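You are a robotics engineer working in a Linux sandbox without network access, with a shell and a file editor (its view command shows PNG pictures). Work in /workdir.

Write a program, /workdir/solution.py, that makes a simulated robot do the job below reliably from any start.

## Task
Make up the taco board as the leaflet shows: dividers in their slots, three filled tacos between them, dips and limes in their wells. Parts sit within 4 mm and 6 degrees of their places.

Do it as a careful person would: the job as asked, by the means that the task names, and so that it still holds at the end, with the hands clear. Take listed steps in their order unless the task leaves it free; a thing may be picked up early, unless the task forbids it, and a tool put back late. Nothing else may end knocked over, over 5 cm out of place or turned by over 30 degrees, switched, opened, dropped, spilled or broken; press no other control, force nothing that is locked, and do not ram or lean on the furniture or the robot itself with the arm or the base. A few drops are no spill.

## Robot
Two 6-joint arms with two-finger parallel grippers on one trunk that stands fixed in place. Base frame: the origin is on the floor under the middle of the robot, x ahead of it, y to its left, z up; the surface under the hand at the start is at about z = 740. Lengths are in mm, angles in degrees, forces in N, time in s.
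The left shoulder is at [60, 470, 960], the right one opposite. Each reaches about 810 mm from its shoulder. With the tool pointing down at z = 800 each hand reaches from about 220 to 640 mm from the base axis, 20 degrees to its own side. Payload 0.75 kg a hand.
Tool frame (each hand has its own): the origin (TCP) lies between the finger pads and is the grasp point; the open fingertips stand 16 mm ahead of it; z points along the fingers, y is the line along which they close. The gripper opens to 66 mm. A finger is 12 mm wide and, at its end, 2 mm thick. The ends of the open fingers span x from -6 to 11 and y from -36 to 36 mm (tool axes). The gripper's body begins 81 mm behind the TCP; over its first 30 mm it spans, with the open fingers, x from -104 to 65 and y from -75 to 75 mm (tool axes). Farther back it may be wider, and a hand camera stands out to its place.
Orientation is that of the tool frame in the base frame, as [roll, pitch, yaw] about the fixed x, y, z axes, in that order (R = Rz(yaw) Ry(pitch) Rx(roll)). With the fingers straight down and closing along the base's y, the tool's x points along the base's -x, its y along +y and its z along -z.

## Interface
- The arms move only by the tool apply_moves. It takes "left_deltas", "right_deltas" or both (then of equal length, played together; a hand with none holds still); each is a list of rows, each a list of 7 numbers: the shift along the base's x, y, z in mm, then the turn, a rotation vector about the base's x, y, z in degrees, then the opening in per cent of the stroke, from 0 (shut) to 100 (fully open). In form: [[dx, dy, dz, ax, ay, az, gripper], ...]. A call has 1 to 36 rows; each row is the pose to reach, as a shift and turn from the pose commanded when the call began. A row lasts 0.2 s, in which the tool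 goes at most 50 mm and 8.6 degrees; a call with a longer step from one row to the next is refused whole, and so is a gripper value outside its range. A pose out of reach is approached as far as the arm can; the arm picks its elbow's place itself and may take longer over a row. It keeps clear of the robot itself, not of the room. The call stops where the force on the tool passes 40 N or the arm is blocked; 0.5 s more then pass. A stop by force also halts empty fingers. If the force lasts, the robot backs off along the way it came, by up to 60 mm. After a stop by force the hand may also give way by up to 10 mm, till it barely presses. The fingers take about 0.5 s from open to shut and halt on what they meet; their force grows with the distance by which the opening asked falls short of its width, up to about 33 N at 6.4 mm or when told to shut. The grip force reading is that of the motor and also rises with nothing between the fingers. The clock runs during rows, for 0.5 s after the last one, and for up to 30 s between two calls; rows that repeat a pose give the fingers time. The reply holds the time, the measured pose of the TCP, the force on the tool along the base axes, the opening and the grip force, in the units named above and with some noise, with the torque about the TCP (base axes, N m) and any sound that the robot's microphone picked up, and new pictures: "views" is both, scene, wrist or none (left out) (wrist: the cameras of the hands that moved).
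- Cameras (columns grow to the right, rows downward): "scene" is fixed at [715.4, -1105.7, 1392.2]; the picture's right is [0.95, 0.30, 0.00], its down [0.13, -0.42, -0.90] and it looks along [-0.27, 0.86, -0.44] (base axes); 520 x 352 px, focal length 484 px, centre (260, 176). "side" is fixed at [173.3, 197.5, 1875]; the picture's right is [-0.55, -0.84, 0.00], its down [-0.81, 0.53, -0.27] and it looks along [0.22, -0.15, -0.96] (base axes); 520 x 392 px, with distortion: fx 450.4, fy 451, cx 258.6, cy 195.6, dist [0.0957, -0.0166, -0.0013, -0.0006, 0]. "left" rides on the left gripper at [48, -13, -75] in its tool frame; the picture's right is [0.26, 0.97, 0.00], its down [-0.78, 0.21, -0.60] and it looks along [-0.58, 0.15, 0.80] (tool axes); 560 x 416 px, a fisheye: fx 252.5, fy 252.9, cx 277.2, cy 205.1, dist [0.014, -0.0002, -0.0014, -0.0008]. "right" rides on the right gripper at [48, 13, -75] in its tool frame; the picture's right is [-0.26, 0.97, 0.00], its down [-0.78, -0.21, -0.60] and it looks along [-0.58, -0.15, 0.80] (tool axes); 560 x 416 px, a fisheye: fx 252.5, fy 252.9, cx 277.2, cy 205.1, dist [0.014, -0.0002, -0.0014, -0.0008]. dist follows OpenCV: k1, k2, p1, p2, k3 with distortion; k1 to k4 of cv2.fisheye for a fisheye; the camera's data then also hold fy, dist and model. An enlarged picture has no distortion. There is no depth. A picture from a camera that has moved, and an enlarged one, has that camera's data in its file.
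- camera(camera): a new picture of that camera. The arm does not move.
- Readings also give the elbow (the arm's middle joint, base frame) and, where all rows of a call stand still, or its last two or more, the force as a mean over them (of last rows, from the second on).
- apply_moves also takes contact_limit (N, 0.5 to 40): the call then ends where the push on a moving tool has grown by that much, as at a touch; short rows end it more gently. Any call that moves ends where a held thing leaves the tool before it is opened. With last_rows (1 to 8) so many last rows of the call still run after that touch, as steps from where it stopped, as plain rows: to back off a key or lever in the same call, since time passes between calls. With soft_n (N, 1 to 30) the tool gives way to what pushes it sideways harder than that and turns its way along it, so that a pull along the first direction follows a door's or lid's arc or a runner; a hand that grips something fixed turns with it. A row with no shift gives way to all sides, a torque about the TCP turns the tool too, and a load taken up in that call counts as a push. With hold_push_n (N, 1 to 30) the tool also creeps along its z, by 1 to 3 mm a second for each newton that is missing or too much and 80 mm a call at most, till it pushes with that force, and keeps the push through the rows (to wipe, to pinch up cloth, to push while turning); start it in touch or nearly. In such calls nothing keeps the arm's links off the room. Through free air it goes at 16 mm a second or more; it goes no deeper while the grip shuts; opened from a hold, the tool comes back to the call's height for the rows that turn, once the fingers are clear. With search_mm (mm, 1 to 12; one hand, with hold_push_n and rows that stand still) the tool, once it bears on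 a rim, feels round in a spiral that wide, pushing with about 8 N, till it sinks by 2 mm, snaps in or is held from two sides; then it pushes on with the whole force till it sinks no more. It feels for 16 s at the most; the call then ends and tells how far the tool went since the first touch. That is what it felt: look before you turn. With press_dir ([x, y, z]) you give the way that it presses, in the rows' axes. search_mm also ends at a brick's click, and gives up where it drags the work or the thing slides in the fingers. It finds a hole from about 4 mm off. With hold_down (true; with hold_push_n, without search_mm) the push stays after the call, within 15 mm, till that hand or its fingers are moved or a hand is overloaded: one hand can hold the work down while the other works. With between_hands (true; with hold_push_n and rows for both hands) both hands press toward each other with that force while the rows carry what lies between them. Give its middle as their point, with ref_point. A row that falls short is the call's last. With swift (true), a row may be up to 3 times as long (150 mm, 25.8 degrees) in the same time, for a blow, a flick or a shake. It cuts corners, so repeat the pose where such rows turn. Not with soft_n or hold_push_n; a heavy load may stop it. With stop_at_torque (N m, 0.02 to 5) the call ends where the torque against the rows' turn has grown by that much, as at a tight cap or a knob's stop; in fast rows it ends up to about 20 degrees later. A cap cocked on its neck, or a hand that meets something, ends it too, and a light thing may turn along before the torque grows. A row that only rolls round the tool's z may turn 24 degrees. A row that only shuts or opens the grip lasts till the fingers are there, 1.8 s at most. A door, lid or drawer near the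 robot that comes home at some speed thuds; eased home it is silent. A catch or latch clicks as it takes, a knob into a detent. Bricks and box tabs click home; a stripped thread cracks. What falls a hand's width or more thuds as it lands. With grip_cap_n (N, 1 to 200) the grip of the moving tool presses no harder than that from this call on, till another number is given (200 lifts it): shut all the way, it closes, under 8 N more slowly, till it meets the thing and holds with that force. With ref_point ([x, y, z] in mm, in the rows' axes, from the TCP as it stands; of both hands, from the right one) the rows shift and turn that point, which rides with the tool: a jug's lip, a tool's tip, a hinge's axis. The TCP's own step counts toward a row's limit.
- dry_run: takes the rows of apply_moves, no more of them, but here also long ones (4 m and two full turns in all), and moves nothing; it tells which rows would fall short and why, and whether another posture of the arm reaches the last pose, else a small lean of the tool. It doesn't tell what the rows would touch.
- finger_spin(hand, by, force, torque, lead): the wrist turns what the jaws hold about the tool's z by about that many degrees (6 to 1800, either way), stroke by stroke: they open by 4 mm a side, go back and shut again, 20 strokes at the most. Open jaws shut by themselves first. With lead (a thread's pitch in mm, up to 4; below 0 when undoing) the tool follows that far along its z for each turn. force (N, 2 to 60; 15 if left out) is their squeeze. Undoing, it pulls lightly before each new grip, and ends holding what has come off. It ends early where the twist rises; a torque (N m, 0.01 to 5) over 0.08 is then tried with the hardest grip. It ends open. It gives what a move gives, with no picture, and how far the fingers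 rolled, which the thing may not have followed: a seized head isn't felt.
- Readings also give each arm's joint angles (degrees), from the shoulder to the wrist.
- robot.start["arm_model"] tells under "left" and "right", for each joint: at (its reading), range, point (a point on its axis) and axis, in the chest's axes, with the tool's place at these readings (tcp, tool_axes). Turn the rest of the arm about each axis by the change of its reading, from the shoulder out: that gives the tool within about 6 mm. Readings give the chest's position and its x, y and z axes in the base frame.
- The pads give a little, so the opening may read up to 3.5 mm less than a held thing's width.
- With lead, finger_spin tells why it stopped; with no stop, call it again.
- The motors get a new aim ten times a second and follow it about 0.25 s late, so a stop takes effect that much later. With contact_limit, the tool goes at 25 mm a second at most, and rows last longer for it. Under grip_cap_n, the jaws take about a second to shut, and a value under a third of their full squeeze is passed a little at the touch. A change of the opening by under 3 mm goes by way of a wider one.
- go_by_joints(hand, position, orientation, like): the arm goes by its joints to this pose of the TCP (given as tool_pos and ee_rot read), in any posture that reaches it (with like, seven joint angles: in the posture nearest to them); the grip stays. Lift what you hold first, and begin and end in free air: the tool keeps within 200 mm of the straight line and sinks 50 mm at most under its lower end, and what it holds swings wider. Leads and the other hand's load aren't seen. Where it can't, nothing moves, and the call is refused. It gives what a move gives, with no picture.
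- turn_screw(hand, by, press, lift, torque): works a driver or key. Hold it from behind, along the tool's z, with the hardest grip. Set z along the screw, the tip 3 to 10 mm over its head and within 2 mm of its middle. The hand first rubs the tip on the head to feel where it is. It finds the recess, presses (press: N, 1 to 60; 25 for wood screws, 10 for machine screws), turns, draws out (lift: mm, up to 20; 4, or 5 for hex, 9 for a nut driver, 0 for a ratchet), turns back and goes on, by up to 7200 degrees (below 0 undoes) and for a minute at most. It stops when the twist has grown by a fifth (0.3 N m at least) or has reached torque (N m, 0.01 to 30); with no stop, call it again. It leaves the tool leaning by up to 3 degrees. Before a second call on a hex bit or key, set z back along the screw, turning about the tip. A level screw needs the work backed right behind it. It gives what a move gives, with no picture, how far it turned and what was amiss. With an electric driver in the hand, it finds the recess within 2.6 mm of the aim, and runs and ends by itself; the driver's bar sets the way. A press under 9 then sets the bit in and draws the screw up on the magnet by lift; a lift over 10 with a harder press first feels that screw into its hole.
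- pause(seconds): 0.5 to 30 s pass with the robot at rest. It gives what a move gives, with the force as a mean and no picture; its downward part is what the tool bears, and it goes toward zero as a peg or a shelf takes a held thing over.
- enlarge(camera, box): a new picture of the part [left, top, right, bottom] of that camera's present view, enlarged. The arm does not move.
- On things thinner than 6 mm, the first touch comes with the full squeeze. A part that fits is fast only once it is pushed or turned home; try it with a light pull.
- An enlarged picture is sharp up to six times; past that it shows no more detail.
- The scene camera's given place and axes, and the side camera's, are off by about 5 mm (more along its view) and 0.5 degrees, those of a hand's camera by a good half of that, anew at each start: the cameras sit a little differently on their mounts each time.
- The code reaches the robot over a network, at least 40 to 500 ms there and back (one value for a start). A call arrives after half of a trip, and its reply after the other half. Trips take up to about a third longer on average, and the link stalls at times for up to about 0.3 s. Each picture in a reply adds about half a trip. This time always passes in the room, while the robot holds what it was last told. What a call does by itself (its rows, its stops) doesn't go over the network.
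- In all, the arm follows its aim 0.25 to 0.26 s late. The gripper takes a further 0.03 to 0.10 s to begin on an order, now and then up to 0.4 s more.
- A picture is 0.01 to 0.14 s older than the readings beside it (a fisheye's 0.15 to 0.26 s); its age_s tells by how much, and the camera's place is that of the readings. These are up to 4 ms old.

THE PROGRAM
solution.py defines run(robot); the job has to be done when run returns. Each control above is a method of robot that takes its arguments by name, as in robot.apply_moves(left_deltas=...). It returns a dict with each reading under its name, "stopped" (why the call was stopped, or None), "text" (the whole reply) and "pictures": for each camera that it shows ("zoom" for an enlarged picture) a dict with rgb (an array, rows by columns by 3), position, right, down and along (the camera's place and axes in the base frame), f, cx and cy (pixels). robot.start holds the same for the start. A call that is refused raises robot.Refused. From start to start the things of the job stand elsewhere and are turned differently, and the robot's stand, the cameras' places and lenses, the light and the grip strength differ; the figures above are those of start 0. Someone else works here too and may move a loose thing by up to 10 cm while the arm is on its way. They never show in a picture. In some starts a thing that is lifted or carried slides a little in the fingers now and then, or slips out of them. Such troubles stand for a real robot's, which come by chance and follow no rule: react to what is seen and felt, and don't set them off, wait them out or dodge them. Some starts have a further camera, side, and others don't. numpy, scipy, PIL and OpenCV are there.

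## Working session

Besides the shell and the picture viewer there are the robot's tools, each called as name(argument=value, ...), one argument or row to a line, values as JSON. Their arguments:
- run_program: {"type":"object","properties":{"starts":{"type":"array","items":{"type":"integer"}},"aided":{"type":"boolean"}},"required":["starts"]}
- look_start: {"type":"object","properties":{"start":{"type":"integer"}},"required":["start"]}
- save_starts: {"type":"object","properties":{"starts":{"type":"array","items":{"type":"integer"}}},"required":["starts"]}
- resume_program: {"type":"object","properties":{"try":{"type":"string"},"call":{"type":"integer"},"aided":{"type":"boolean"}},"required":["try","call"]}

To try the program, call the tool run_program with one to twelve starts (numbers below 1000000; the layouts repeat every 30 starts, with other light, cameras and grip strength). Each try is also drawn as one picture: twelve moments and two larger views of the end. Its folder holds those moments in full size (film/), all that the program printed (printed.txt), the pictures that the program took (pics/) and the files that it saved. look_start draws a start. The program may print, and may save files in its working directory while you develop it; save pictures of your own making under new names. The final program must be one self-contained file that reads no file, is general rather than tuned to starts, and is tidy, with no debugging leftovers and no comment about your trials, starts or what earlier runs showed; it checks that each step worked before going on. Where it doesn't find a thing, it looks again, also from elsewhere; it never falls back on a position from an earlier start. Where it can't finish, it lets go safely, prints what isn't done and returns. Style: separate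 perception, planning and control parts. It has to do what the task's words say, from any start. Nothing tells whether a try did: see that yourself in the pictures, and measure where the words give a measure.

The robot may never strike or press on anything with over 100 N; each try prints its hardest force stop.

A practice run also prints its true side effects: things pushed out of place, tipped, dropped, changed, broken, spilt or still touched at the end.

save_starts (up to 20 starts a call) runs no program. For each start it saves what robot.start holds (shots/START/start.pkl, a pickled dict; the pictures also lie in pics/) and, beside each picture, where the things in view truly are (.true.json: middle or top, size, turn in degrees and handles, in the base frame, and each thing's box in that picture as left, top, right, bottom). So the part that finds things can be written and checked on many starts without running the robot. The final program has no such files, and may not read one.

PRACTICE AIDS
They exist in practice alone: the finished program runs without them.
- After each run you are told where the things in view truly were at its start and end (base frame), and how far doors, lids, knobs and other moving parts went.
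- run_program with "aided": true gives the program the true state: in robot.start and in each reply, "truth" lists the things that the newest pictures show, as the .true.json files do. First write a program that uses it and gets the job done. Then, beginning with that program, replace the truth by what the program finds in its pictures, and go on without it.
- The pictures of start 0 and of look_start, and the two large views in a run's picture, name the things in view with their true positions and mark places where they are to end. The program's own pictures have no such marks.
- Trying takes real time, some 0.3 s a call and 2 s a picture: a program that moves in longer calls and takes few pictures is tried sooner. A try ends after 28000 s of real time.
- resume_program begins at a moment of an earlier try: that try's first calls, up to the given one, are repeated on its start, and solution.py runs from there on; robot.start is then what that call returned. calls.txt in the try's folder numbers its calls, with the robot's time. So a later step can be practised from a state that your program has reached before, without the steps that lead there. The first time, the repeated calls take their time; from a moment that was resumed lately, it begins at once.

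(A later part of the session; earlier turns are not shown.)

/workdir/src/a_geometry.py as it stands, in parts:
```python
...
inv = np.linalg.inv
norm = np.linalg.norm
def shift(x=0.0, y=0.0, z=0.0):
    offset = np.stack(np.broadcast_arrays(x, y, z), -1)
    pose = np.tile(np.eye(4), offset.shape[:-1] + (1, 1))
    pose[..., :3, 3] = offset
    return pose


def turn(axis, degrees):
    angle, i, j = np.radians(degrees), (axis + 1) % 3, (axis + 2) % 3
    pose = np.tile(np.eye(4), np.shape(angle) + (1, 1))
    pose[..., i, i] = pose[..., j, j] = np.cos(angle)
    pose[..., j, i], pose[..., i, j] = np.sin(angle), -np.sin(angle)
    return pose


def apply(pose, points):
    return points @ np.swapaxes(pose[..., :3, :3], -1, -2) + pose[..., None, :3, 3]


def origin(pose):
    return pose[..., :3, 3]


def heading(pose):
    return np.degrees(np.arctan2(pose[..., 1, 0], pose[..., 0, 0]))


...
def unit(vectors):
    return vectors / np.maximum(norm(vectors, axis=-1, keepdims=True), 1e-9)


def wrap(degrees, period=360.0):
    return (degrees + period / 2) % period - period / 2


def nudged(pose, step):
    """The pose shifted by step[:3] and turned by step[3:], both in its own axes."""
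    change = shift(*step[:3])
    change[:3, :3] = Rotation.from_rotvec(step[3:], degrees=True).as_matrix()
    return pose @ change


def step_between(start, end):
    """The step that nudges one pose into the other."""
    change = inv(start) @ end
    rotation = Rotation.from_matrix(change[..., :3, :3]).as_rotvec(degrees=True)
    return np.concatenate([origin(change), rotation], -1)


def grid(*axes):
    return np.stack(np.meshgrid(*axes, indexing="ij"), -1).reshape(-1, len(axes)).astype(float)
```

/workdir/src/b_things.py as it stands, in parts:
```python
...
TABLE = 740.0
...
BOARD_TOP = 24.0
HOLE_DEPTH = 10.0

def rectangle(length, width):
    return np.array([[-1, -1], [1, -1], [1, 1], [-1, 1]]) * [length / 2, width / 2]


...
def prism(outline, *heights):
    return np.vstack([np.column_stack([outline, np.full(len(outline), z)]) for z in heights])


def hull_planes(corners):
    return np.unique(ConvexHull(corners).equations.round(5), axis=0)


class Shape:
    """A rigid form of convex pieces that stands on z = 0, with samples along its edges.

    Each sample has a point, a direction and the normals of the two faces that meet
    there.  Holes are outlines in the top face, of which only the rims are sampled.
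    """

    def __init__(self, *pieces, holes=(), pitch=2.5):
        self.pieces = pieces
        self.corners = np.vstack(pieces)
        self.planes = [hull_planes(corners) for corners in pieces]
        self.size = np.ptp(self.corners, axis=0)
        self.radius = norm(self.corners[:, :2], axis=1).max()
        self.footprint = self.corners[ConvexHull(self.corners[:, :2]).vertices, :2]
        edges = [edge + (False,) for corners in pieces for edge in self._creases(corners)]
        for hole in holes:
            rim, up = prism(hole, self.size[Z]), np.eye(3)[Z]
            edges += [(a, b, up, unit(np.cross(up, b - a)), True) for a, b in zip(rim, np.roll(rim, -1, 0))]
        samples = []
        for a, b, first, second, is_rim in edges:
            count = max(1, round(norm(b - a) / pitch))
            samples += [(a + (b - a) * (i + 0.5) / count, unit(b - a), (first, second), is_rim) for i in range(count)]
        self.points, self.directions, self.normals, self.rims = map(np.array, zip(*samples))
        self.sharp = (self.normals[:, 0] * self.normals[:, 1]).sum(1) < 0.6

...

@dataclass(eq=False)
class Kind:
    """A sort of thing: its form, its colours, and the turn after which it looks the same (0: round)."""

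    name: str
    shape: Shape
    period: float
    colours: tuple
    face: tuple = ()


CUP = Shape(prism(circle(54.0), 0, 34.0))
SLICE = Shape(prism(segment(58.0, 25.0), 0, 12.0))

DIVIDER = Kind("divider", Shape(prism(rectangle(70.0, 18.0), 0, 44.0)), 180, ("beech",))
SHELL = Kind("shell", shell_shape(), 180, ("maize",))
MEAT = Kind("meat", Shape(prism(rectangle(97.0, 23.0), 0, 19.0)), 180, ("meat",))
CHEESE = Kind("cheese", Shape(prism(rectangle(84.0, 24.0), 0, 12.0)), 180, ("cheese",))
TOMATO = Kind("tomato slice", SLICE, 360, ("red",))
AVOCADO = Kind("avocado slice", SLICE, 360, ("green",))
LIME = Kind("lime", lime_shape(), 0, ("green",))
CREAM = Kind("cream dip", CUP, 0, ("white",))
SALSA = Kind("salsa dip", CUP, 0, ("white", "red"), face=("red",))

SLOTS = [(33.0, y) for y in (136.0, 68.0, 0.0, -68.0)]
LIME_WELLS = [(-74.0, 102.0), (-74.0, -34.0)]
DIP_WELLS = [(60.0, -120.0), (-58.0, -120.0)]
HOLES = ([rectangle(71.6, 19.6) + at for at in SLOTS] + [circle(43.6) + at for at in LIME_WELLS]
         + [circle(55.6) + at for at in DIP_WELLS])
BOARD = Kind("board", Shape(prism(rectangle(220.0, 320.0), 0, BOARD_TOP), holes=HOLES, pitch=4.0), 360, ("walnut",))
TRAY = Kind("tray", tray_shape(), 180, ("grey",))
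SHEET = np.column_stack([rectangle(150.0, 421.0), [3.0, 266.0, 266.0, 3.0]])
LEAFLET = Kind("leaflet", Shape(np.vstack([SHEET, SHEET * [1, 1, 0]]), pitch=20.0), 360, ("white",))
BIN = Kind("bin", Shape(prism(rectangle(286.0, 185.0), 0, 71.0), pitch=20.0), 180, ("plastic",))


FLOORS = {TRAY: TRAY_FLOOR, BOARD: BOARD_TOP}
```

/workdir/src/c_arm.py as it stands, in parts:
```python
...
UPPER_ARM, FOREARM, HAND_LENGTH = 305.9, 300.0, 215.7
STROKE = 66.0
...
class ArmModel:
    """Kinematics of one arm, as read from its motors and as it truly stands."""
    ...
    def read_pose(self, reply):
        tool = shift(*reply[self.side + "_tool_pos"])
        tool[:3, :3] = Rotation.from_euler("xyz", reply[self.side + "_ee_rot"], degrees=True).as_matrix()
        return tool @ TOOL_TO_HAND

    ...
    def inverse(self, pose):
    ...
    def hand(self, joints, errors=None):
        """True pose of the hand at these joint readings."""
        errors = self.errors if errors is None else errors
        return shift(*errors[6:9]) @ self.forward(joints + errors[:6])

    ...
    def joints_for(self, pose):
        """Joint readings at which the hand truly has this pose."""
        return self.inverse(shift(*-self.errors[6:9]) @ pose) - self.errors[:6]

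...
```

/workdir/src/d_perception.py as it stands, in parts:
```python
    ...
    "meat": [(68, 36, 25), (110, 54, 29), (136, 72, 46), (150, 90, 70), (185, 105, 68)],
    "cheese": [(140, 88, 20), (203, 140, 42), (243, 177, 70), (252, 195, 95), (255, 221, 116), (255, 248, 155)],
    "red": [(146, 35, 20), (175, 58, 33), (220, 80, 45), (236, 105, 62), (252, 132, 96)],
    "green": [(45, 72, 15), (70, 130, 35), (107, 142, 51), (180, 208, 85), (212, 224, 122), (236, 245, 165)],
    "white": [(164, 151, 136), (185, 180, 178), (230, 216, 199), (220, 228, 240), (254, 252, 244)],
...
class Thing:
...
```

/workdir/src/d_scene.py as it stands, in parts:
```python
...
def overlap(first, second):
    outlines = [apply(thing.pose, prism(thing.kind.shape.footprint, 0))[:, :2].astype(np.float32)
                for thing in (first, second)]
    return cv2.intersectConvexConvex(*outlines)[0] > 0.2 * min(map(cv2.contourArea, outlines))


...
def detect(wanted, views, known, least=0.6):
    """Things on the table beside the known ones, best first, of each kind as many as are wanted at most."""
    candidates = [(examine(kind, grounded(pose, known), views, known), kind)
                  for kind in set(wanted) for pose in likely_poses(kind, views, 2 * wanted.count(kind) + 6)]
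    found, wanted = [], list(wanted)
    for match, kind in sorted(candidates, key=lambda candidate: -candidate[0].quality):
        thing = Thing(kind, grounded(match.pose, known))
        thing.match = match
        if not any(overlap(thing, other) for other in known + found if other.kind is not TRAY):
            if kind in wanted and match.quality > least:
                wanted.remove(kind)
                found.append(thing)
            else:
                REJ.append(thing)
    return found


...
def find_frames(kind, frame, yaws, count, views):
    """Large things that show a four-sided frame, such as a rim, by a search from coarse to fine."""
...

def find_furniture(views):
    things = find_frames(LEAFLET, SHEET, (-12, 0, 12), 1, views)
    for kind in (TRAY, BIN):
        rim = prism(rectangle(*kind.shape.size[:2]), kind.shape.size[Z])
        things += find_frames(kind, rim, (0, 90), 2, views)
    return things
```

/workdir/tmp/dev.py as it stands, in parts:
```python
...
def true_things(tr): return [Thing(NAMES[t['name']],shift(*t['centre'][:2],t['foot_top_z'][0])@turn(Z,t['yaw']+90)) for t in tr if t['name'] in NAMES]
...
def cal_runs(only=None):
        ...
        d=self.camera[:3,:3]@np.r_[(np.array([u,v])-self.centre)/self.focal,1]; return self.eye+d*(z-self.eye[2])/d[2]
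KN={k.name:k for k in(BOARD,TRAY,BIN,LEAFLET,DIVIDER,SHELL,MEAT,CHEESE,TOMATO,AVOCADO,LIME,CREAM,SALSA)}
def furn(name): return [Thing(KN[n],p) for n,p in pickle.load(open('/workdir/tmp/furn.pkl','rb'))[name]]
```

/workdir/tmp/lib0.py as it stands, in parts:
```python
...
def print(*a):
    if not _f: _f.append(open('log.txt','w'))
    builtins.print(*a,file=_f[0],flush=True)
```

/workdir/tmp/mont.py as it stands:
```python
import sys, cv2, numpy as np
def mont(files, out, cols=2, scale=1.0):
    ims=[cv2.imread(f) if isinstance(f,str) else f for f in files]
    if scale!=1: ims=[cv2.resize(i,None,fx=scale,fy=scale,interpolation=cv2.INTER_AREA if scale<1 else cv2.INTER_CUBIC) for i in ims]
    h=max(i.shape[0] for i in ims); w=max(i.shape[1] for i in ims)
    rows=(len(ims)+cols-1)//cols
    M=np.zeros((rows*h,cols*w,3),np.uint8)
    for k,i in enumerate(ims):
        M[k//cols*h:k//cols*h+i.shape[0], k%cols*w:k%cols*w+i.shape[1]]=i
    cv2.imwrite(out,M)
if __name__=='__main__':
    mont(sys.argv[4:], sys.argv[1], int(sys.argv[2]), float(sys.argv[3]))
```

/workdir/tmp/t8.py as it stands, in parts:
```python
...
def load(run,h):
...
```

View /workdir/tmp/a.png

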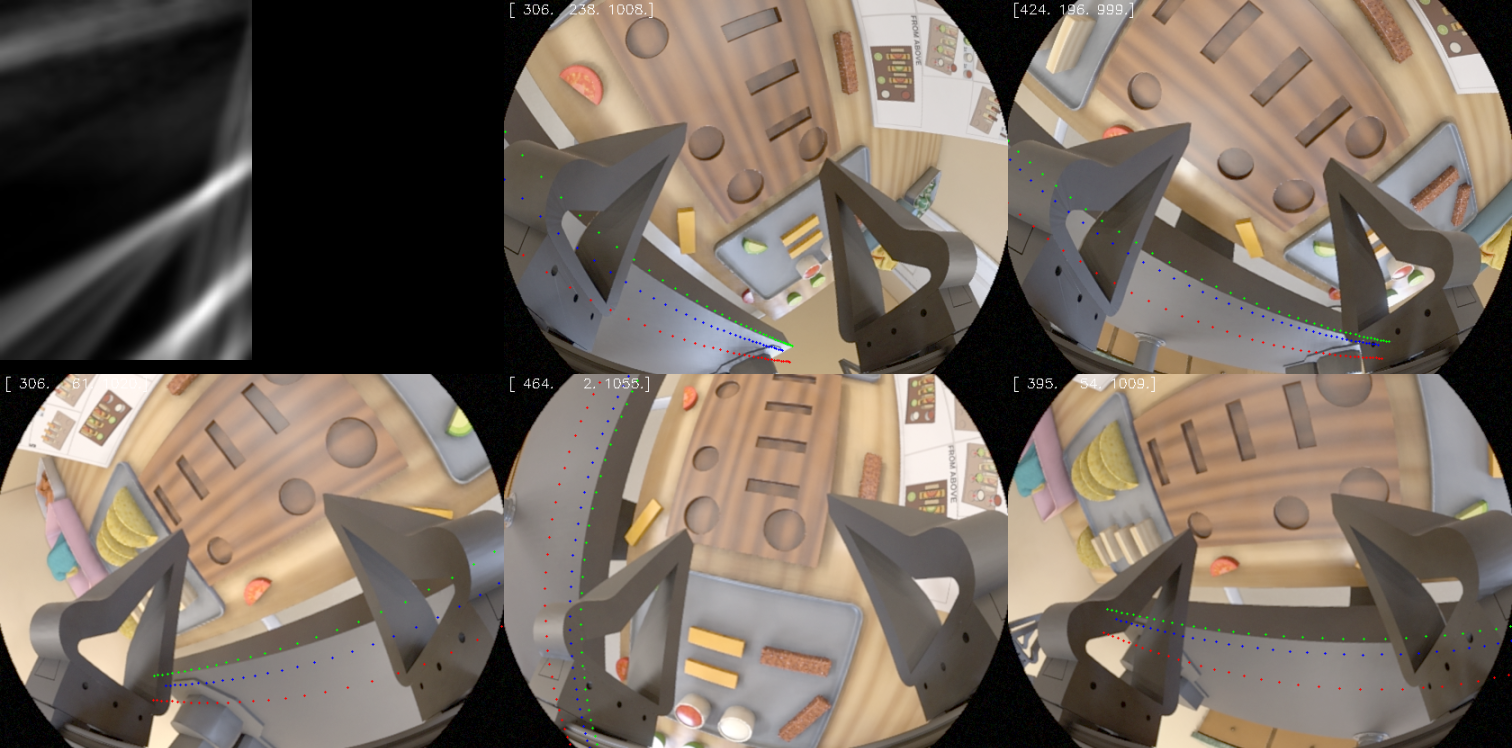

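```bash
cd /workdir; cat >> tmp/dev.py <<'EOF'
import json
def layout_truth(n):
    R={}
    for f in glob.glob(f'/workdir/shots/{n}/pics/*.true.json'):
        for t in json.load(open(f))['things']: R[t['name'],tuple(t['centre'])]=t
    return list(R.values())
EOF
cat > tmp/p12.py <<'EOF'
from dev import *
for n in range(30):
    o=[]; T=layout_truth(n)
    for t in T:
        x,y,_=t['centre']; d=np.hypot(x-60,abs(y)-470)
        if x<250 or x>670 : o.append(f"{t['name'][:9]}({x:.0f},{y:.0f}) {wrap(t['yaw']+90,180):.0f}°")
    print(n,len(T),*o)
EOF
python3 tmp/p12.py
```

```text
0 16
1 16 cheese st(217,18) 57° tomato sl(239,266) -73°
2 16 taco meat(735,-248) -82°
3 16 tomato sl(236,199) -77°
4 16
5 16 taco meat(758,-281) 76°
6 16
7 16 cheese st(224,-87) 43°
8 16 avocado s(245,-59) -3°
9 16
10 16 avocado s(233,94) -86°
11 16 tomato sl(233,-92) -40°
12 16
13 16 tomato sl(240,-233) -72°
14 16
15 16 taco meat(707,-218) 40°
16 16 taco meat(728,-314) -45°
17 16 taco meat(777,-339) 26°
18 16
19 16 taco meat(710,-181) -66°
20 16 avocado s(249,-30) 83°
21 16 taco meat(696,-181) 72°
22 16
23 16 cheese st(721,-184) -25°
24 16 taco meat(745,-230) -62°
25 16
26 16
27 16 cheese st(234,152) -23° tomato sl(237,76) -14° cheese st(238,-5) -7° cheese st(198,-170) -88°
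28 16
29 16 cheese st(696,-154) -17° avocado s(243,-338) -78°
```

```bash
cd /workdir; python3 - <<'EOF'
s=open('src/b_things.py').read()
s=s.replace('''        self.size = np.ptp''','''        self.covers = [hull_planes(np.vstack([corners, corners * [1, 1, 0] - [0, 0, 500]])) for corners in pieces]
        self.size = np.ptp''')
s=s.replace('''    Each sample has a point,''','''    Planes bound each piece; covers bound it with all the room beneath it.
    Each sample has a point,''')
s=s.replace('HOLE_DEPTH = 10.0','WELL_DEPTH = 10.0\nSLOT_DEPTH = 14.0')
s=s.replace('''BIN = Kind("bin", Shape(prism(rectangle(286.0, 185.0), 0, 71.0), pitch=20.0), 180, ("plastic",))
''','''BIN_RIM = prism(rectangle(286.0, 185.0), 71.0)
BINS = Kind("row of bins", Shape(prism(rectangle(590.0, 190.0) + [150, 0], 0, 74.0),
                                 prism(rectangle(220.0, 150.0), 0, 130.0), pitch=50.0), 360, ("plastic",))
WALL = Kind("wall", Shape(prism(rectangle(2000.0, 400.0) + [0, 200], 0, 1000.0), pitch=500.0), 360, ())
BEAM = Kind("robot's beam", Shape(prism(rectangle(350.0, 1300.0), 0, 92.0), pitch=500.0), 360, ())
''')
s+='''

@dataclass(eq=False)
class Place:
    """Where a part belongs, in the board's frame."""

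    kind: Kind
    pose: np.ndarray


def leaflet_steps():
    """The leaflet's steps in their order; the places within a step may be filled in any order."""
    tacos = [(33.0, y) for y in (102.0, 34.0, -34.0)]

    def step(kinds, spots, height):
        return [Place(kind, shift(*spot, BOARD_TOP + height)) for kind, spot in zip(kinds, spots)]

    return [step([DIVIDER] * 4, SLOTS, -SLOT_DEPTH),
            step([SHELL] * 3, tacos, 0.0),
            step([MEAT] * 3, tacos, 2.0),
            step([CHEESE] * 3, tacos, 21.0),
            step([TOMATO, AVOCADO, TOMATO], tacos, 33.0),
            step([LIME, LIME, SALSA, CREAM], LIME_WELLS + DIP_WELLS, -WELL_DEPTH)]
'''
open('src/b_things.py','w').write(s)
s=open('src/d_scene.py').read()
a=s.index('def find_furniture')
s=s[:a]+'''def find_furniture(views):
    bins = find_frames(BINS, BIN_RIM, (0,), 2, views)
    walls = [Thing(WALL, shift(0, origin(row.pose)[Y] + 100, TABLE)) for row in bins if origin(row.pose)[Y] > 0]
    return (find_frames(TRAY, prism(rectangle(*TRAY.shape.size[:2]), TRAY.shape.size[Z]), (0, 90), 2, views)
            + find_frames(LEAFLET, SHEET, (-12, 0, 12), 1, views) + bins + walls + [Thing(BEAM, shift(z=TABLE))])
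'''
s=s.replace('''        thing.match = match
        if not any(overlap(thing, other) for other in known + found if other.kind is not TRAY):
            if kind in wanted and match.quality > least:
                wanted.remove(kind)
                found.append(thing)
            else:
                REJ.append(thing)
''','''        if kind in wanted and match.quality > least:
            if not any(overlap(thing, other) for other in known + found if other.kind is not TRAY):
                wanted.remove(kind)
                found.append(thing)
                note("found", kind.name, origin(thing.pose), heading(thing.pose), match.quality)  #DEV
''')
open('src/d_scene.py','w').write(s)
s=open('src/d_perception.py').read()
s=s.replace('(255, 221, 116), (255, 248, 155)]','(255, 221, 116), (255, 248, 155),\n               (255, 252, 190)]').replace('(212, 224, 122), (236, 245, 165)]','(212, 224, 122), (236, 245, 165),\n              (246, 254, 195)]')
open('src/d_perception.py','w').write(s)
s=open('tmp/dev.py').read().replace('TRAY,BIN,','TRAY,BINS,WALL,BEAM,')+'def note(*a): pass\n'; open('tmp/dev.py','w').write(s)
EOF
cat > src/e_planning.py <<'EOF'


# =============================================================================
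# Planning
# =============================================================================

@dataclass
class Grip:
    """How a kind is held: its width, the height of the point pinched, and how far the tips go past that."""

    width: float
    height: float
    depth: float
    offsets: tuple
    force: float


GRIPS = {
    DIVIDER: Grip(18.0, 29.0, 7.0, (0, -11, 11, -22, 22), 28.0),
    SHELL: Grip(51.0, 56.0, 10.0, (0,), 8.0),
    MEAT: Grip(24.0, 12.0, 2.0, (0, -16, 16, -32, 32), 18.0),
    CHEESE: Grip(24.0, 7.0, 3.0, (0, -14, 14, -28, 28), 15.0),
    TOMATO: Grip(25.0, 7.0, 3.0, (0,), 12.0),
    AVOCADO: Grip(25.0, 7.0, 3.0, (0,), 12.0),
    LIME: Grip(46.0, 23.0, 8.0, (0,), 15.0),
    CREAM: Grip(54.0, 25.0, 7.0, (0,), 22.0),
    SALSA: Grip(54.0, 25.0, 7.0, (0,), 22.0),
}
RELEASE_GAP = 3.0


def finger_points():
    """Points on one finger, from its inner face outward."""
    depth, along, out = grid([0, 4, 8, 12, 17, 23, 30, 38, 47, 58, 70], [-1, 0, 1], [0, 1]).T
    return np.column_stack([along * np.minimum(6 + 0.36 * depth, 27.5),
                            np.where(out, np.minimum(2.5 + 0.42 * depth, 29), 0.085 * depth), depth])


FINGER = finger_points()
HAND_BODY = np.vstack([
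    grid([-22, 24], [-76, -57, -38, 38, 57, 76], [90]), grid([-22, 24], [-76, 76], [120]),  # rail
    grid([-52], [-24, 0, 24], [86]), grid([-65], [-24, 0, 24], [98]),  # camera
    grid([45, 80, 115], [-25, 0, 25], [114]), grid([128], [-25, 25], [140]),  # bracket
    grid([-40, 40], [-40, 40], [165, 205, 250]),  # wrist
])


def hand_points(opening):
    finger = FINGER + [0, opening / 2, 0]
    return np.vstack([finger, finger * [1, -1, 1], HAND_BODY])


def clearance(poses, points, things):
    """For each pose, the room that the points leave above or beside the things; less for points far out."""
    placed = apply(poses, points).reshape(-1, 3)
    gaps = np.minimum(placed[:, Z] - TABLE, 30.0)
    for thing in things:
        shape, local = thing.kind.shape, apply(inv(thing.pose), placed)
        near = np.flatnonzero(((local > shape.corners.min(0) - 30) & (local < shape.corners.max(0) + 30)).all(1))
        for planes in shape.covers:
            gaps[near] = np.minimum(gaps[near], (local[near] @ planes[:, :3].T + planes[:, 3]).max(1, initial=-99))
    return (gaps.reshape(-1, len(points)) - np.clip(0.06 * (points[:, Z] - 30), 0, 6)).min(1)


def raised(arm, poses, rise):
    """The hand's poses lifted, and drawn toward the shoulder where the arm would fall short."""
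    wrist = origin(poses) + HAND_LENGTH * poses[..., :3, Z] - arm.shoulder
    reach, radius = np.maximum(norm(wrist, axis=-1), 596.0), norm(wrist[..., :2], axis=-1)
    pull = np.minimum(np.sqrt(reach ** 2 - (wrist[..., Z] + rise) ** 2) / radius, 1) - 1
    return shift(wrist[..., X] * pull, wrist[..., Y] * pull, rise) @ poses


def hover(poses):
    """Where the hand waits to see what it is to grasp, or has just let go."""
    return shift(z=34.0) @ poses @ shift(z=32.0)


def strain(arm, poses):
    """A cost for nearing the arm's limits on the way down to each pose."""
    slack = np.minimum(arm.slack(poses), arm.slack(shift(z=34.0) @ poses))
    return np.where(slack > 0, np.exp(-slack / 6) + (arm.joints_for(poses)[..., 5] / 200) ** 2, np.inf)


def grasps(kind, askew=False):
    """Poses of the hand in a part's frame, with their costs; askew ones serve only to fetch it nearer."""
    grip = GRIPS[kind]
    twists = np.add.outer((0, -18, 18, -35, 35) if askew and kind.period else (0,),
                          (0, 180) if kind.period == 360 else (0,)).ravel()
    leans = (0, 8, 16, 24, 30, 36, 41, 46, 50, 54, -8, -16, -24, -32, -40)
    offset, twist, roll, lean = grid(grip.offsets, twists, (0, -8, 8, -16, 16) if askew else (0,), leans).T
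    poses = (shift(offset, 0, grip.height + 2.5 * np.sin(np.radians(abs(lean))) + 0.12 * abs(roll)) @ turn(Z, twist)
             @ turn(X, roll) @ turn(Y, -lean) @ shift(z=-grip.depth))
    return poses, ((lean - 5) / 32) ** 2 + (offset / 22) ** 2 + (wrap(twist, 180) / 20) ** 2 + (roll / 8) ** 2


def symmetries(kind):
    return turn(Z, np.arange(0, 360, kind.period or 15))


def pick_costs(arm, part, hands, others):
    """For hand poses in the part's frame: the cost of picking it up so, and the opening to come with."""
    poses = part.pose @ hands
    base = strain(arm, poses)
    skew = np.arccos(np.minimum(abs(hands[:, Y, Y]), 1)) if part.kind.period else np.arcsin(abs(hands[:, Z, Y]))
    span = ((GRIPS[part.kind].width + 16 * np.sin(skew)) / np.cos(skew)).round()
    costs, openings = np.full(len(poses), np.inf), np.zeros(len(poses))
    for width, gap in itertools.product(np.unique(span), (7.0, 4.5, 2.5)):
        index, opening = np.flatnonzero(np.isfinite(base) & (span == width)), min(width + 2 * gap, STROKE)
        room = np.minimum(clearance(poses[index], hand_points(opening), others),
                          clearance(hover(poses[index]), hand_points(STROKE), others) - 3)
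        cost = base[index] + np.where(room > -3, 0.4 * np.maximum(3.5 - room, 0) ** 2, np.inf) + 10 / gap ** 2
        openings[index] = np.where(cost < costs[index], opening, openings[index])
        costs[index] = np.minimum(cost, costs[index])
    return costs, openings


def release_rise(kind, poses, others):
    """How far above each pose the fingers must stay, as they do not fit down into a shell."""
    rises, points = np.zeros(len(poses)), hand_points(GRIPS[kind].width + RELEASE_GAP)
    most = 36.0 if kind in (MEAT, CHEESE, TOMATO, AVOCADO) else 4.0
    for step in most / 2 ** np.arange(1, 6):
        rises += step * (clearance(shift(z=rises + step) @ poses, points, others) < 0.8)
    return np.where(rises < 0.95 * most, rises, np.inf)


def place_costs(arm, kind, poses, others):
    costs = strain(arm, poses)
    index = np.flatnonzero(np.isfinite(costs))
    rises = release_rise(kind, poses[index], others)
    room = clearance(shift(z=np.minimum(rises, 99)) @ poses[index], HAND_BODY, others)
    costs[index] += rises / 20 + (np.maximum(10 - room, 0) / 6) ** 2
    return costs


@dataclass
class Move:
    """One pick and place: the hand's pose in the part's frame, and where the part is to stand."""

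    cost: float
    arm: ArmModel
    part: Thing
    grasp: np.ndarray
    opening: float
    goal: np.ndarray
    final: bool


class Options:
    """For each of a set of grasps, the cheapest way for one arm to pick a part up with it."""

    def __init__(self, arm, part, others, askew=False):
        self.arm, self.part = arm, part
        self.hands, own_costs = grasps(part.kind, askew)
        turns = symmetries(part.kind)
        costs, openings = (values.reshape(len(turns), -1) for values in
                           pick_costs(arm, part, (turns[:, None] @ self.hands).reshape(-1, 4, 4), others))
        self.costs, self.turns = costs.min(0) + own_costs, turns[costs.argmin(0)]
        self.openings = np.choose(costs.argmin(0), openings)

    def move(self, further_costs, goals, final):
        best = np.argmin(self.costs + further_costs)
        return Move((self.costs + further_costs)[best], self.arm, self.part, self.turns[best] @ self.hands[best],
                    self.openings[best], goals[best] @ inv(self.turns[best]), final)


def endings(arm, kind, goal, others):
    """For each plain grasp, the cost of setting the part in its place, and the turn in which to."""
    goals = goal @ symmetries(kind)
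    costs = place_costs(arm, kind, (goals[:, None] @ grasps(kind)[0]).reshape(-1, 4, 4), others).reshape(len(goals), -1)
    return costs.min(0), goals[costs.argmin(0)]


def resting_spots(kind, things):
    """Poses on the board and the trays where a part can stand for a while, well clear of all else."""
    spots = []
    for floor in (thing for thing in things if thing.kind in FLOORS):
        half = floor.kind.shape.size[:2] / 2
        pitch = 12 if floor.kind is BOARD else 36
        x, y, yaw = grid(np.arange(-half[X], half[X], pitch), np.arange(-half[Y], half[Y], pitch),
                         np.arange(0, min(kind.period, 180) or 1, 22.5)).T
        local = shift(x, y, FLOORS[floor.kind]) @ turn(Z, yaw)
        foot = apply(local, prism(kind.shape.footprint, 0))[..., :2]
        fits = (abs(foot) < half - (3 if floor.kind is BOARD else 22)).all((1, 2))
        if floor.kind is BOARD:
            core = (foot + foot.mean(1, keepdims=True)) / 2
            for hole in HOLES:
                fits &= ~(abs(core - hole.mean(0)) < np.ptp(hole, axis=0) / 2 + 3).all(2).any(1)
        poses = floor.pose @ local[fits]
        body = np.vstack([kind.shape.points[::4], [0, 0, 0]]) * [1, 1, 0] + [0, 0, 16]
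        body = np.vstack([body, body * [0.5, 0.5, 1]])
        spots.append(poses[clearance(poses, body, [Thing(thing.kind, shift(z=40) @ thing.pose)
                                                   for thing in things if thing.kind not in FLOORS]) > 12])
    return np.vstack(spots)


def relay(part, finishes, others, askew):
    """The best move to a resting spot from which an arm can take the part on to its place."""
    kind, turns = part.kind, symmetries(part.kind)
    spots, (hands, own_costs) = resting_spots(kind, others), grasps(kind)

    def reach_costs(arm, poses, costs):
        few = np.argsort(costs)[:12]
        return (strain(arm, spots[:, None, None] @ turns[:, None] @ poses[few]) + costs[few]).min((1, 2))

    starts = [Options(arm, part, others, askew) for arm in finishes]
    bounds = (np.min([reach_costs(start.arm, start.hands, start.costs) for start in starts], 0)
              + np.min([reach_costs(arm, hands, own_costs + costs) for arm, (costs, _) in finishes.items()], 0))
    moves = []
    for index in np.argsort(bounds)[:60]:
        if bounds[index] + 0.8 >= min((move.cost for move in moves), default=np.inf):
            break
        resting = Thing(kind, spots[index])
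        onward = min(Options(arm, resting, others).move(*finish, True).cost for arm, finish in finishes.items())
        for start in starts:
            few = np.argsort(start.costs)[:12]
            costs = np.full((len(turns), len(start.hands)), np.inf)
            costs[:, few] = pick_costs(start.arm, resting, (turns[:, None] @ start.hands[few]).reshape(-1, 4, 4),
                                       others)[0].reshape(len(turns), -1)
            moves.append(start.move(costs.min(0) + onward, resting.pose @ turns[costs.argmin(0)], False))
    return moves


def next_move(arms, parts, goal, things):
    """The best move that brings one of the parts to the goal, or nearer to it; None if there is none."""
    moves = []
    for stage in ("direct", "relay", "askew"):
        for part in parts:
            others = [thing for thing in things if thing is not part]
            finishes = {arm: endings(arm, part.kind, goal, others) for arm in arms}
            if stage == "direct":
                moves += [Options(arm, part, others).move(*finishes[arm], True) for arm in arms]
            else:
                moves += relay(part, finishes, others, stage == "askew")
        best = min(moves, key=lambda move: move.cost + (0.0 if move.final else 2.5))
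        if best.cost < (7.0 if stage == "direct" else 12.0):
            break
    return best if np.isfinite(best.cost) else None


def eased(length, speed):
    """Fractions of a way, one for each row, that start and end gently."""
    rows = int(np.ceil(max(2, 1.7 * length / speed, 1.8 * length ** (1 / 3))))
    time = np.arange(1, rows + 1) / rows
    return time ** 3 * (10 - 15 * time + 6 * time ** 2)


def straight(start, end, speed=14.0):
    step = step_between(start, end)
    return np.array([nudged(start, part * step) for part in eased(max(norm(step[:3]), 4 * norm(step[3:])), speed)])


def swing(arm, stations, speed):
    """A path by the joints from the first pose to the last that passes near those between."""
    def way(joints):
        steps = step_between(arm.hand(joints[:-1]), arm.hand(joints[1:]))
        return np.append(0, np.cumsum(np.maximum(norm(steps[:, :3], axis=1), 5.6 * norm(steps[:, 3:], axis=1)) + 1e-6))

    def along(lengths):
        return np.column_stack([np.interp(lengths, marks, column) for column in dense.T])

    corners = arm.joints_for(np.array(stations))
    dense = np.vstack([np.linspace(a, b, 8) for a, b in zip(corners, corners[1:])])
    marks = way(dense)
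    lengths = eased(marks[-1], speed) * marks[-1]
    blend = np.minimum(np.minimum(lengths, marks[-1] - lengths), 25.0)
    return arm.hand((along(lengths - blend) + along(lengths) + along(lengths + blend)) / 3)


def route(arm, start, end, points, things, speed):
    """The lowest path on which the points that ride with the hand keep clear of the things."""
    heights = np.array([origin(start)[Z], origin(end)[Z]])
    needed = min(14.0, clearance(np.array([start, end]), points, things).min() - 1.5)
    paths = []
    for rise in (0, 15, 30, 45, 60, 80, 100, 130, 170, 220):
        lifts = np.maximum(heights.min() + rise - heights, 0)
        stations = [start, raised(arm, start, lifts[0]), raised(arm, end, lifts[1]), end]
        paths.append((clearance(swing(arm, stations, 15.0), points, things).min(), -rise, stations))
        if paths[-1][0] >= needed:
            break
    return swing(arm, max(paths)[2], speed)


def vantage(arm, target, aside=0.0, back=0.0, height=1220.0, spin=20.0):
    """A pose that points the fingers at the target, with the wrist that high, aside and back from it."""
    offset = target[:2] - arm.shoulder[:2]
    bearing = np.degrees(np.arctan2(offset[1], offset[0])) + aside * arm.sign
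    radius = np.clip(norm(offset) - back, 200.0, np.sqrt(585.0 ** 2 - (height - arm.shoulder[Z]) ** 2))
    wrist = origin(shift(*arm.shoulder[:2], height) @ turn(Z, bearing) @ shift(radius))
    up = unit(wrist - target)
    left = unit(np.cross(up, turn(Z, bearing)[:3, X]))
    pose = shift(*wrist)
    pose[:3, :3] = np.transpose([np.cross(left, up), left, up])
    return pose @ turn(Z, spin * arm.sign) @ shift(z=-HAND_LENGTH)
EOF
cat > tmp/q0.py <<'EOF'
from dev import *
W=[p.kind for s in leaflet_steps() for p in s]; OUT={}
for name,arms,T,V in cal_runs():
    K=[T[0]]+find_furniture(V); F=detect(W,V,K); print(name,len(F),end='; ')
    OUT[int(name)%30]=[(t.kind.name,t.pose) for t in K+F]
for n in range(30):
    if n not in OUT: OUT[n]=[(t.kind.name,t.pose) for t in sorted(true_things(layout_truth(n)),key=lambda t:t.kind is not BOARD)+[Thing(BEAM,shift(z=740))]]
pickle.dump(OUT,open('tmp/layouts.pkl','wb'))
EOF
cat > tmp/q1.py <<'EOF'
from dev import *
LAY=pickle.load(open('tmp/layouts.pkl','rb')); st=pickle.load(open('shots/0/start.pkl','rb')); arms=[ArmModel(s,st) for s in('left','right')]
for n in map(int,sys.argv[1:]):
    T=[Thing(KN[k],p) for k,p in LAY[n]]; B=T[0].pose; done=[]; o=[]; t0=time.time()
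    for step in leaflet_steps():
        o.append('|')
        for pl in step:
            for k in range(4):
                parts=[t for t in T if t.kind is pl.kind and t not in done]
                if not parts: break
                m=next_move(arms,parts,B@pl.pose,T)
                if m is None: o.append('FAIL'); break
                lean=np.degrees(np.arcsin(m.grasp[2,0])); sk='~' if abs(m.grasp[2,1])>.01 or (pl.kind.period and abs(m.grasp[0,1])>.01) else ''
                o.append(f"{m.arm.side[0].upper() if m.final else m.arm.side[0]}{lean:.0f}{sk}"+(f"({m.cost:.0f})" if m.cost>(6 if m.final else 9) else '')); m.part.pose=m.goal
                if m.final: done.append(m.part); break
    print(n,origin(B)[:2].round(),*o,round(time.time()-t0),flush=True)
EOF
export OMP_NUM_THREADS=1 OPENBLAS_NUM_THREADS=1; python3 tmp/q0.py; python3 tmp/q1.py 0 1 2 3
```

```text
60 20; 62 20; 61 20; 63 20; 67 20; 69 20; 72 20; 74 20; 75 20; 79 20; 82 20; 86 20; 87 20; 89 20; 0 [455.  98.] | L0 L0 L0 L8 | L8 L8 L8 | r8 L8 r8 L8 R50 | L0 r8 L16 R46 | r16 L0 L8 l30~(21) L8 | R50 R16 R16 R41 21
1 [386. 162.] | L0 L0 L0 L0 | L0 L0 L0 | L8 r8 L8 r8 L8 | L16 r8 L8 r8 L8 | L-24 L8 r-40~(21) L0 | r8 L0 R24 R16 R8 23
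2 [530. 110.] | L8 L8 L16 L-24 | L8 L8 L24 | r41 L8 r30 L30 FAIL | l41~(13) L8 FAIL r0 L36 | L8 r16 L8 r-16 L24 | r16 L8 R30 R36 R16 39
3 [418.  94.] | L0 L0 L0 L8 | L0 L0 L8 | r0 L8 r-8 L8 R30 | L36 r8 L16 R30 | L-24 r24 L0 R30 | R36 R8 R16 R8 18
```

```bash
cd /workdir; sed -i 's/np.arange(0, min(kind.period, 180) or 1, 22.5)/np.arange(0, kind.period or 1, 30)/' src/e_planning.py; cat > tmp/q2.py <<'EOF'
from dev import *
LAY=pickle.load(open('tmp/layouts.pkl','rb')); st=pickle.load(open('shots/0/start.pkl','rb')); arms=[ArmModel(s,st) for s in('left','right')]
for n in range(30):
    T=[Thing(KN[k],p) for k,p in LAY[n]]
    for t in T:
        if t.kind in GRIPS:
            oth=[o for o in T if o is not t]; c=[Options(a,t,oth).costs.min() for a in arms]
            if min(c)>5:
                O=min([Options(a,t,oth,True) for a in arms],key=lambda o:o.costs.min()); i=O.costs.argmin(); H=t.pose@O.turns[i]@O.hands[i]
                near=min(oth,key=lambda o:clearance(H[None],hand_points(O.openings[i]),[o])[0])
                print(n,t.kind.name,origin(t.pose).round(),round(heading(t.pose)),np.round(c,1),'askew',O.arm.side,O.costs[i].round(1),Rotation.from_matrix(O.hands[i][:3,:3]).as_euler('ZXY',True).round(),O.openings[i],O.arm.joints_for(H).round(),near.kind.name,clearance(H[None],hand_points(O.openings[i]),oth).round(1),clearance(hover(H[None]),hand_points(66),oth).round(1))
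EOF
export OMP_NUM_THREADS=1 OPENBLAS_NUM_THREADS=1; python3 tmp/q2.py
```

```text
0 tomato slice [612.  68. 740.] -94 [inf inf] askew left 9.7 [ 18.   8. -36.] 37.0 [-30.  76.  36. -32.  41.  68.] board [0.1] [24.]
1 tomato slice [ 196. -260.  740.] -105 [inf inf] askew right 18.4 [162.  16.  32.] 39.0 [ 49.  44. 105.  10.  66. -19.] tray [-1.7] [4.2]
2 meat [ 732. -242.  740.] 99 [inf inf] askew left inf [-0.  0.  0.] 0.0 [ -47.   90.    0.    0.   90. -146.] board [10.] [24.]
4 meat [658.  62. 740.] -89 [inf inf] askew left 13.6 [ 35.  -8. -46.] 50.0 [-25.  79.  34. -47.  37.  57.] board [0.2] [24.]
5 meat [ 758. -281.  740.] -104 [inf inf] askew right 6.9 [-35.   0. -50.] 55.0 [  7.  80.  35.  53.  33. -72.] board [8.] [24.]
7 tomato slice [ 271. -430.  740.] -158 [ inf 12.3] askew right 6.9 [162.   8.   0.] 46.0 [  3.  23. 139.  23.  21. -24.] tray [0.1] [24.]
7 meat [ 625. -245.  740.] 109 [inf inf] askew right 1.7 [-0. -8.  0.] 40.0 [ 22.  72.  35.  -0.  65. -87.] board [7.8] [24.]
9 avocado slice [ 313. -286.  740.] 98 [inf 9.8] askew right 4.1 [-18.  -8.   0.] 46.0 [ 40.  30. 122. -16.  23. -26.] tray [1.3] [24.]
10 avocado slice [233.  94. 740.] 94 [10.7 11.2] askew left 2.3 [180.  -8.   0.] 36.0 [-62.  45.  91. -10.  48.  31.] board [2.1] [17.5]
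12 tomato slice [ 241. -374.  740.] -82 [inf 11.] askew right 2.2 [-162.    0.  -16.] 45.0 [  12.   24.  139.   38.   26. -140.] robot's beam [2.3] [19.]
12 meat [610.  25. 740.] 82 [inf inf] askew left 5.3 [ 18.   8. -46.] 45.0 [-29.  80.  33. -49.  42.  85.] board [5.6] [24.]
16 meat [ 728. -314.  740.] -45 [inf inf] askew right 3.6 [ 18.   8. -30.] 45.0 [ 18.  79.  26. -21.  49.  57.] board [6.] [24.]
18 meat [ 651. -214.  740.] -74 [inf inf] askew right 3.1 [-18.  -8. -24.] 45.0 [ 17.  77.  29.  23.  61. -82.] board [6.3] [24.]
19 meat [ 717. -179.  740.] 114 [inf inf] askew left inf [-0.  0.  0.] 0.0 [ -45.   90.    0.    0.   90. -159.] board [10.] [24.]
21 meat [ 696. -181.  740.] 72 [inf inf] askew right 3.2 [-18.   0. -41.] 44.0 [ 18.  79.  32.  37.  41. -59.] board [8.2] [24.]
23 cheese [ 721. -184.  740.] -25 [inf inf] askew right 6.1 [ 35.   0. -41.] 55.0 [ 28.  78.  34. -23.  30.  34.] board [2.4] [24.]
24 meat [ 745. -230.  740.] -62 [inf inf] askew left inf [-0.  0.  0.] 0.0 [-46.  90.   0.  -0.  90.  16.] board [10.] [24.]
26 cheese [ 662. -124.  740.] 100 [inf inf] askew right 13.6 [-35.  -8. -41.] 50.0 [ 22.  76.  40.  40.  35. -73.] tray [-0.6] [24.]
27 cheese [ 199. -168.  740.] 90 [inf inf] askew right 18.3 [ 35.   8. -46.] 50.0 [  38.   44.  117.   69.   51. -145.] tray [-1.9] [7.9]
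28 meat [602.  -3. 740.] -89 [inf inf] askew right 8.6 [  0. -16. -36.] 39.0 [ 32.  79.  29.  34.  44. -83.] board [3.6] [24.]
28 cheese [ 653. -184.  740.] 108 [inf inf] askew right 5.4 [-35.   0. -36.] 55.0 [ 17.  78.  32.  37.  54. -74.] board [2.5] [24.]
29 avocado slice [ 236. -336.  740.] -78 [ inf 10.9] askew right 2.2 [-162.    0.  -16.] 45.0 [  22.   25.  137.   40.   25. -135.] robot's beam [2.3] [19.]
29 cheese [ 691. -156.  740.] 163 [inf inf] askew right 3.7 [ 18.  -0. -36.] 44.0 [ 33.  80.  29. -27.  43.  47.] board [2.5] [24.]
```

```bash
cd /workdir; python3 -c "
import pickle
st=pickle.load(open('shots/0/start.pkl','rb')); m=st['arm_model']['left']
print([(j['at'],j['range']) for j in m['joints']] if 'joints' in m else m)
import sys; sys.path.insert(0,'tmp')
from dev import *
a=ArmModel('left',st); print(a.inverse(a.read_pose(st)))"
```

```text
{'at': [45.34, 26.28, 0.0, 72.25, 0.05, 82.2, 45.17], 'range': [[-175.0, 175.0], [-104.0, 70.0], [0.0, 0.0], [2.0, 178.0], [-175.0, 175.0], [-105.0, 126.0], [-175.0, 175.0]], 'point': [[60.0, 470.0, -48.0], [60.0, 470.0, 0.0], [60.0, 470.0, 0.0], [190.9, 337.5, 242.6], [329.9, 196.9, 213.0], [399.5, 126.5, 198.1], [398.5, 127.4, 93.4]], 'axis': [[0.0, 0.0, -1.0], [0.7112, 0.7029, 0.0], [0.0, 0.0, 0.0], [0.7112, 0.7029, 0.0], [-0.6952, 0.7034, 0.1483], [0.7112, 0.703, -0.0008], [0.0095, -0.0085, 0.9999]], 'slides': [False, False, False, False, False, False, False], 'tcp': [397.6, 128.2, -1.6], 'tool_axes': [[-1.0, 0.002, 0.0087], [0.0021, 1.0, 0.0084], [-0.0087, 0.0085, -0.9999]]}
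[-45.37  37.53  61.02  -0.    82.16 -45.27]
```

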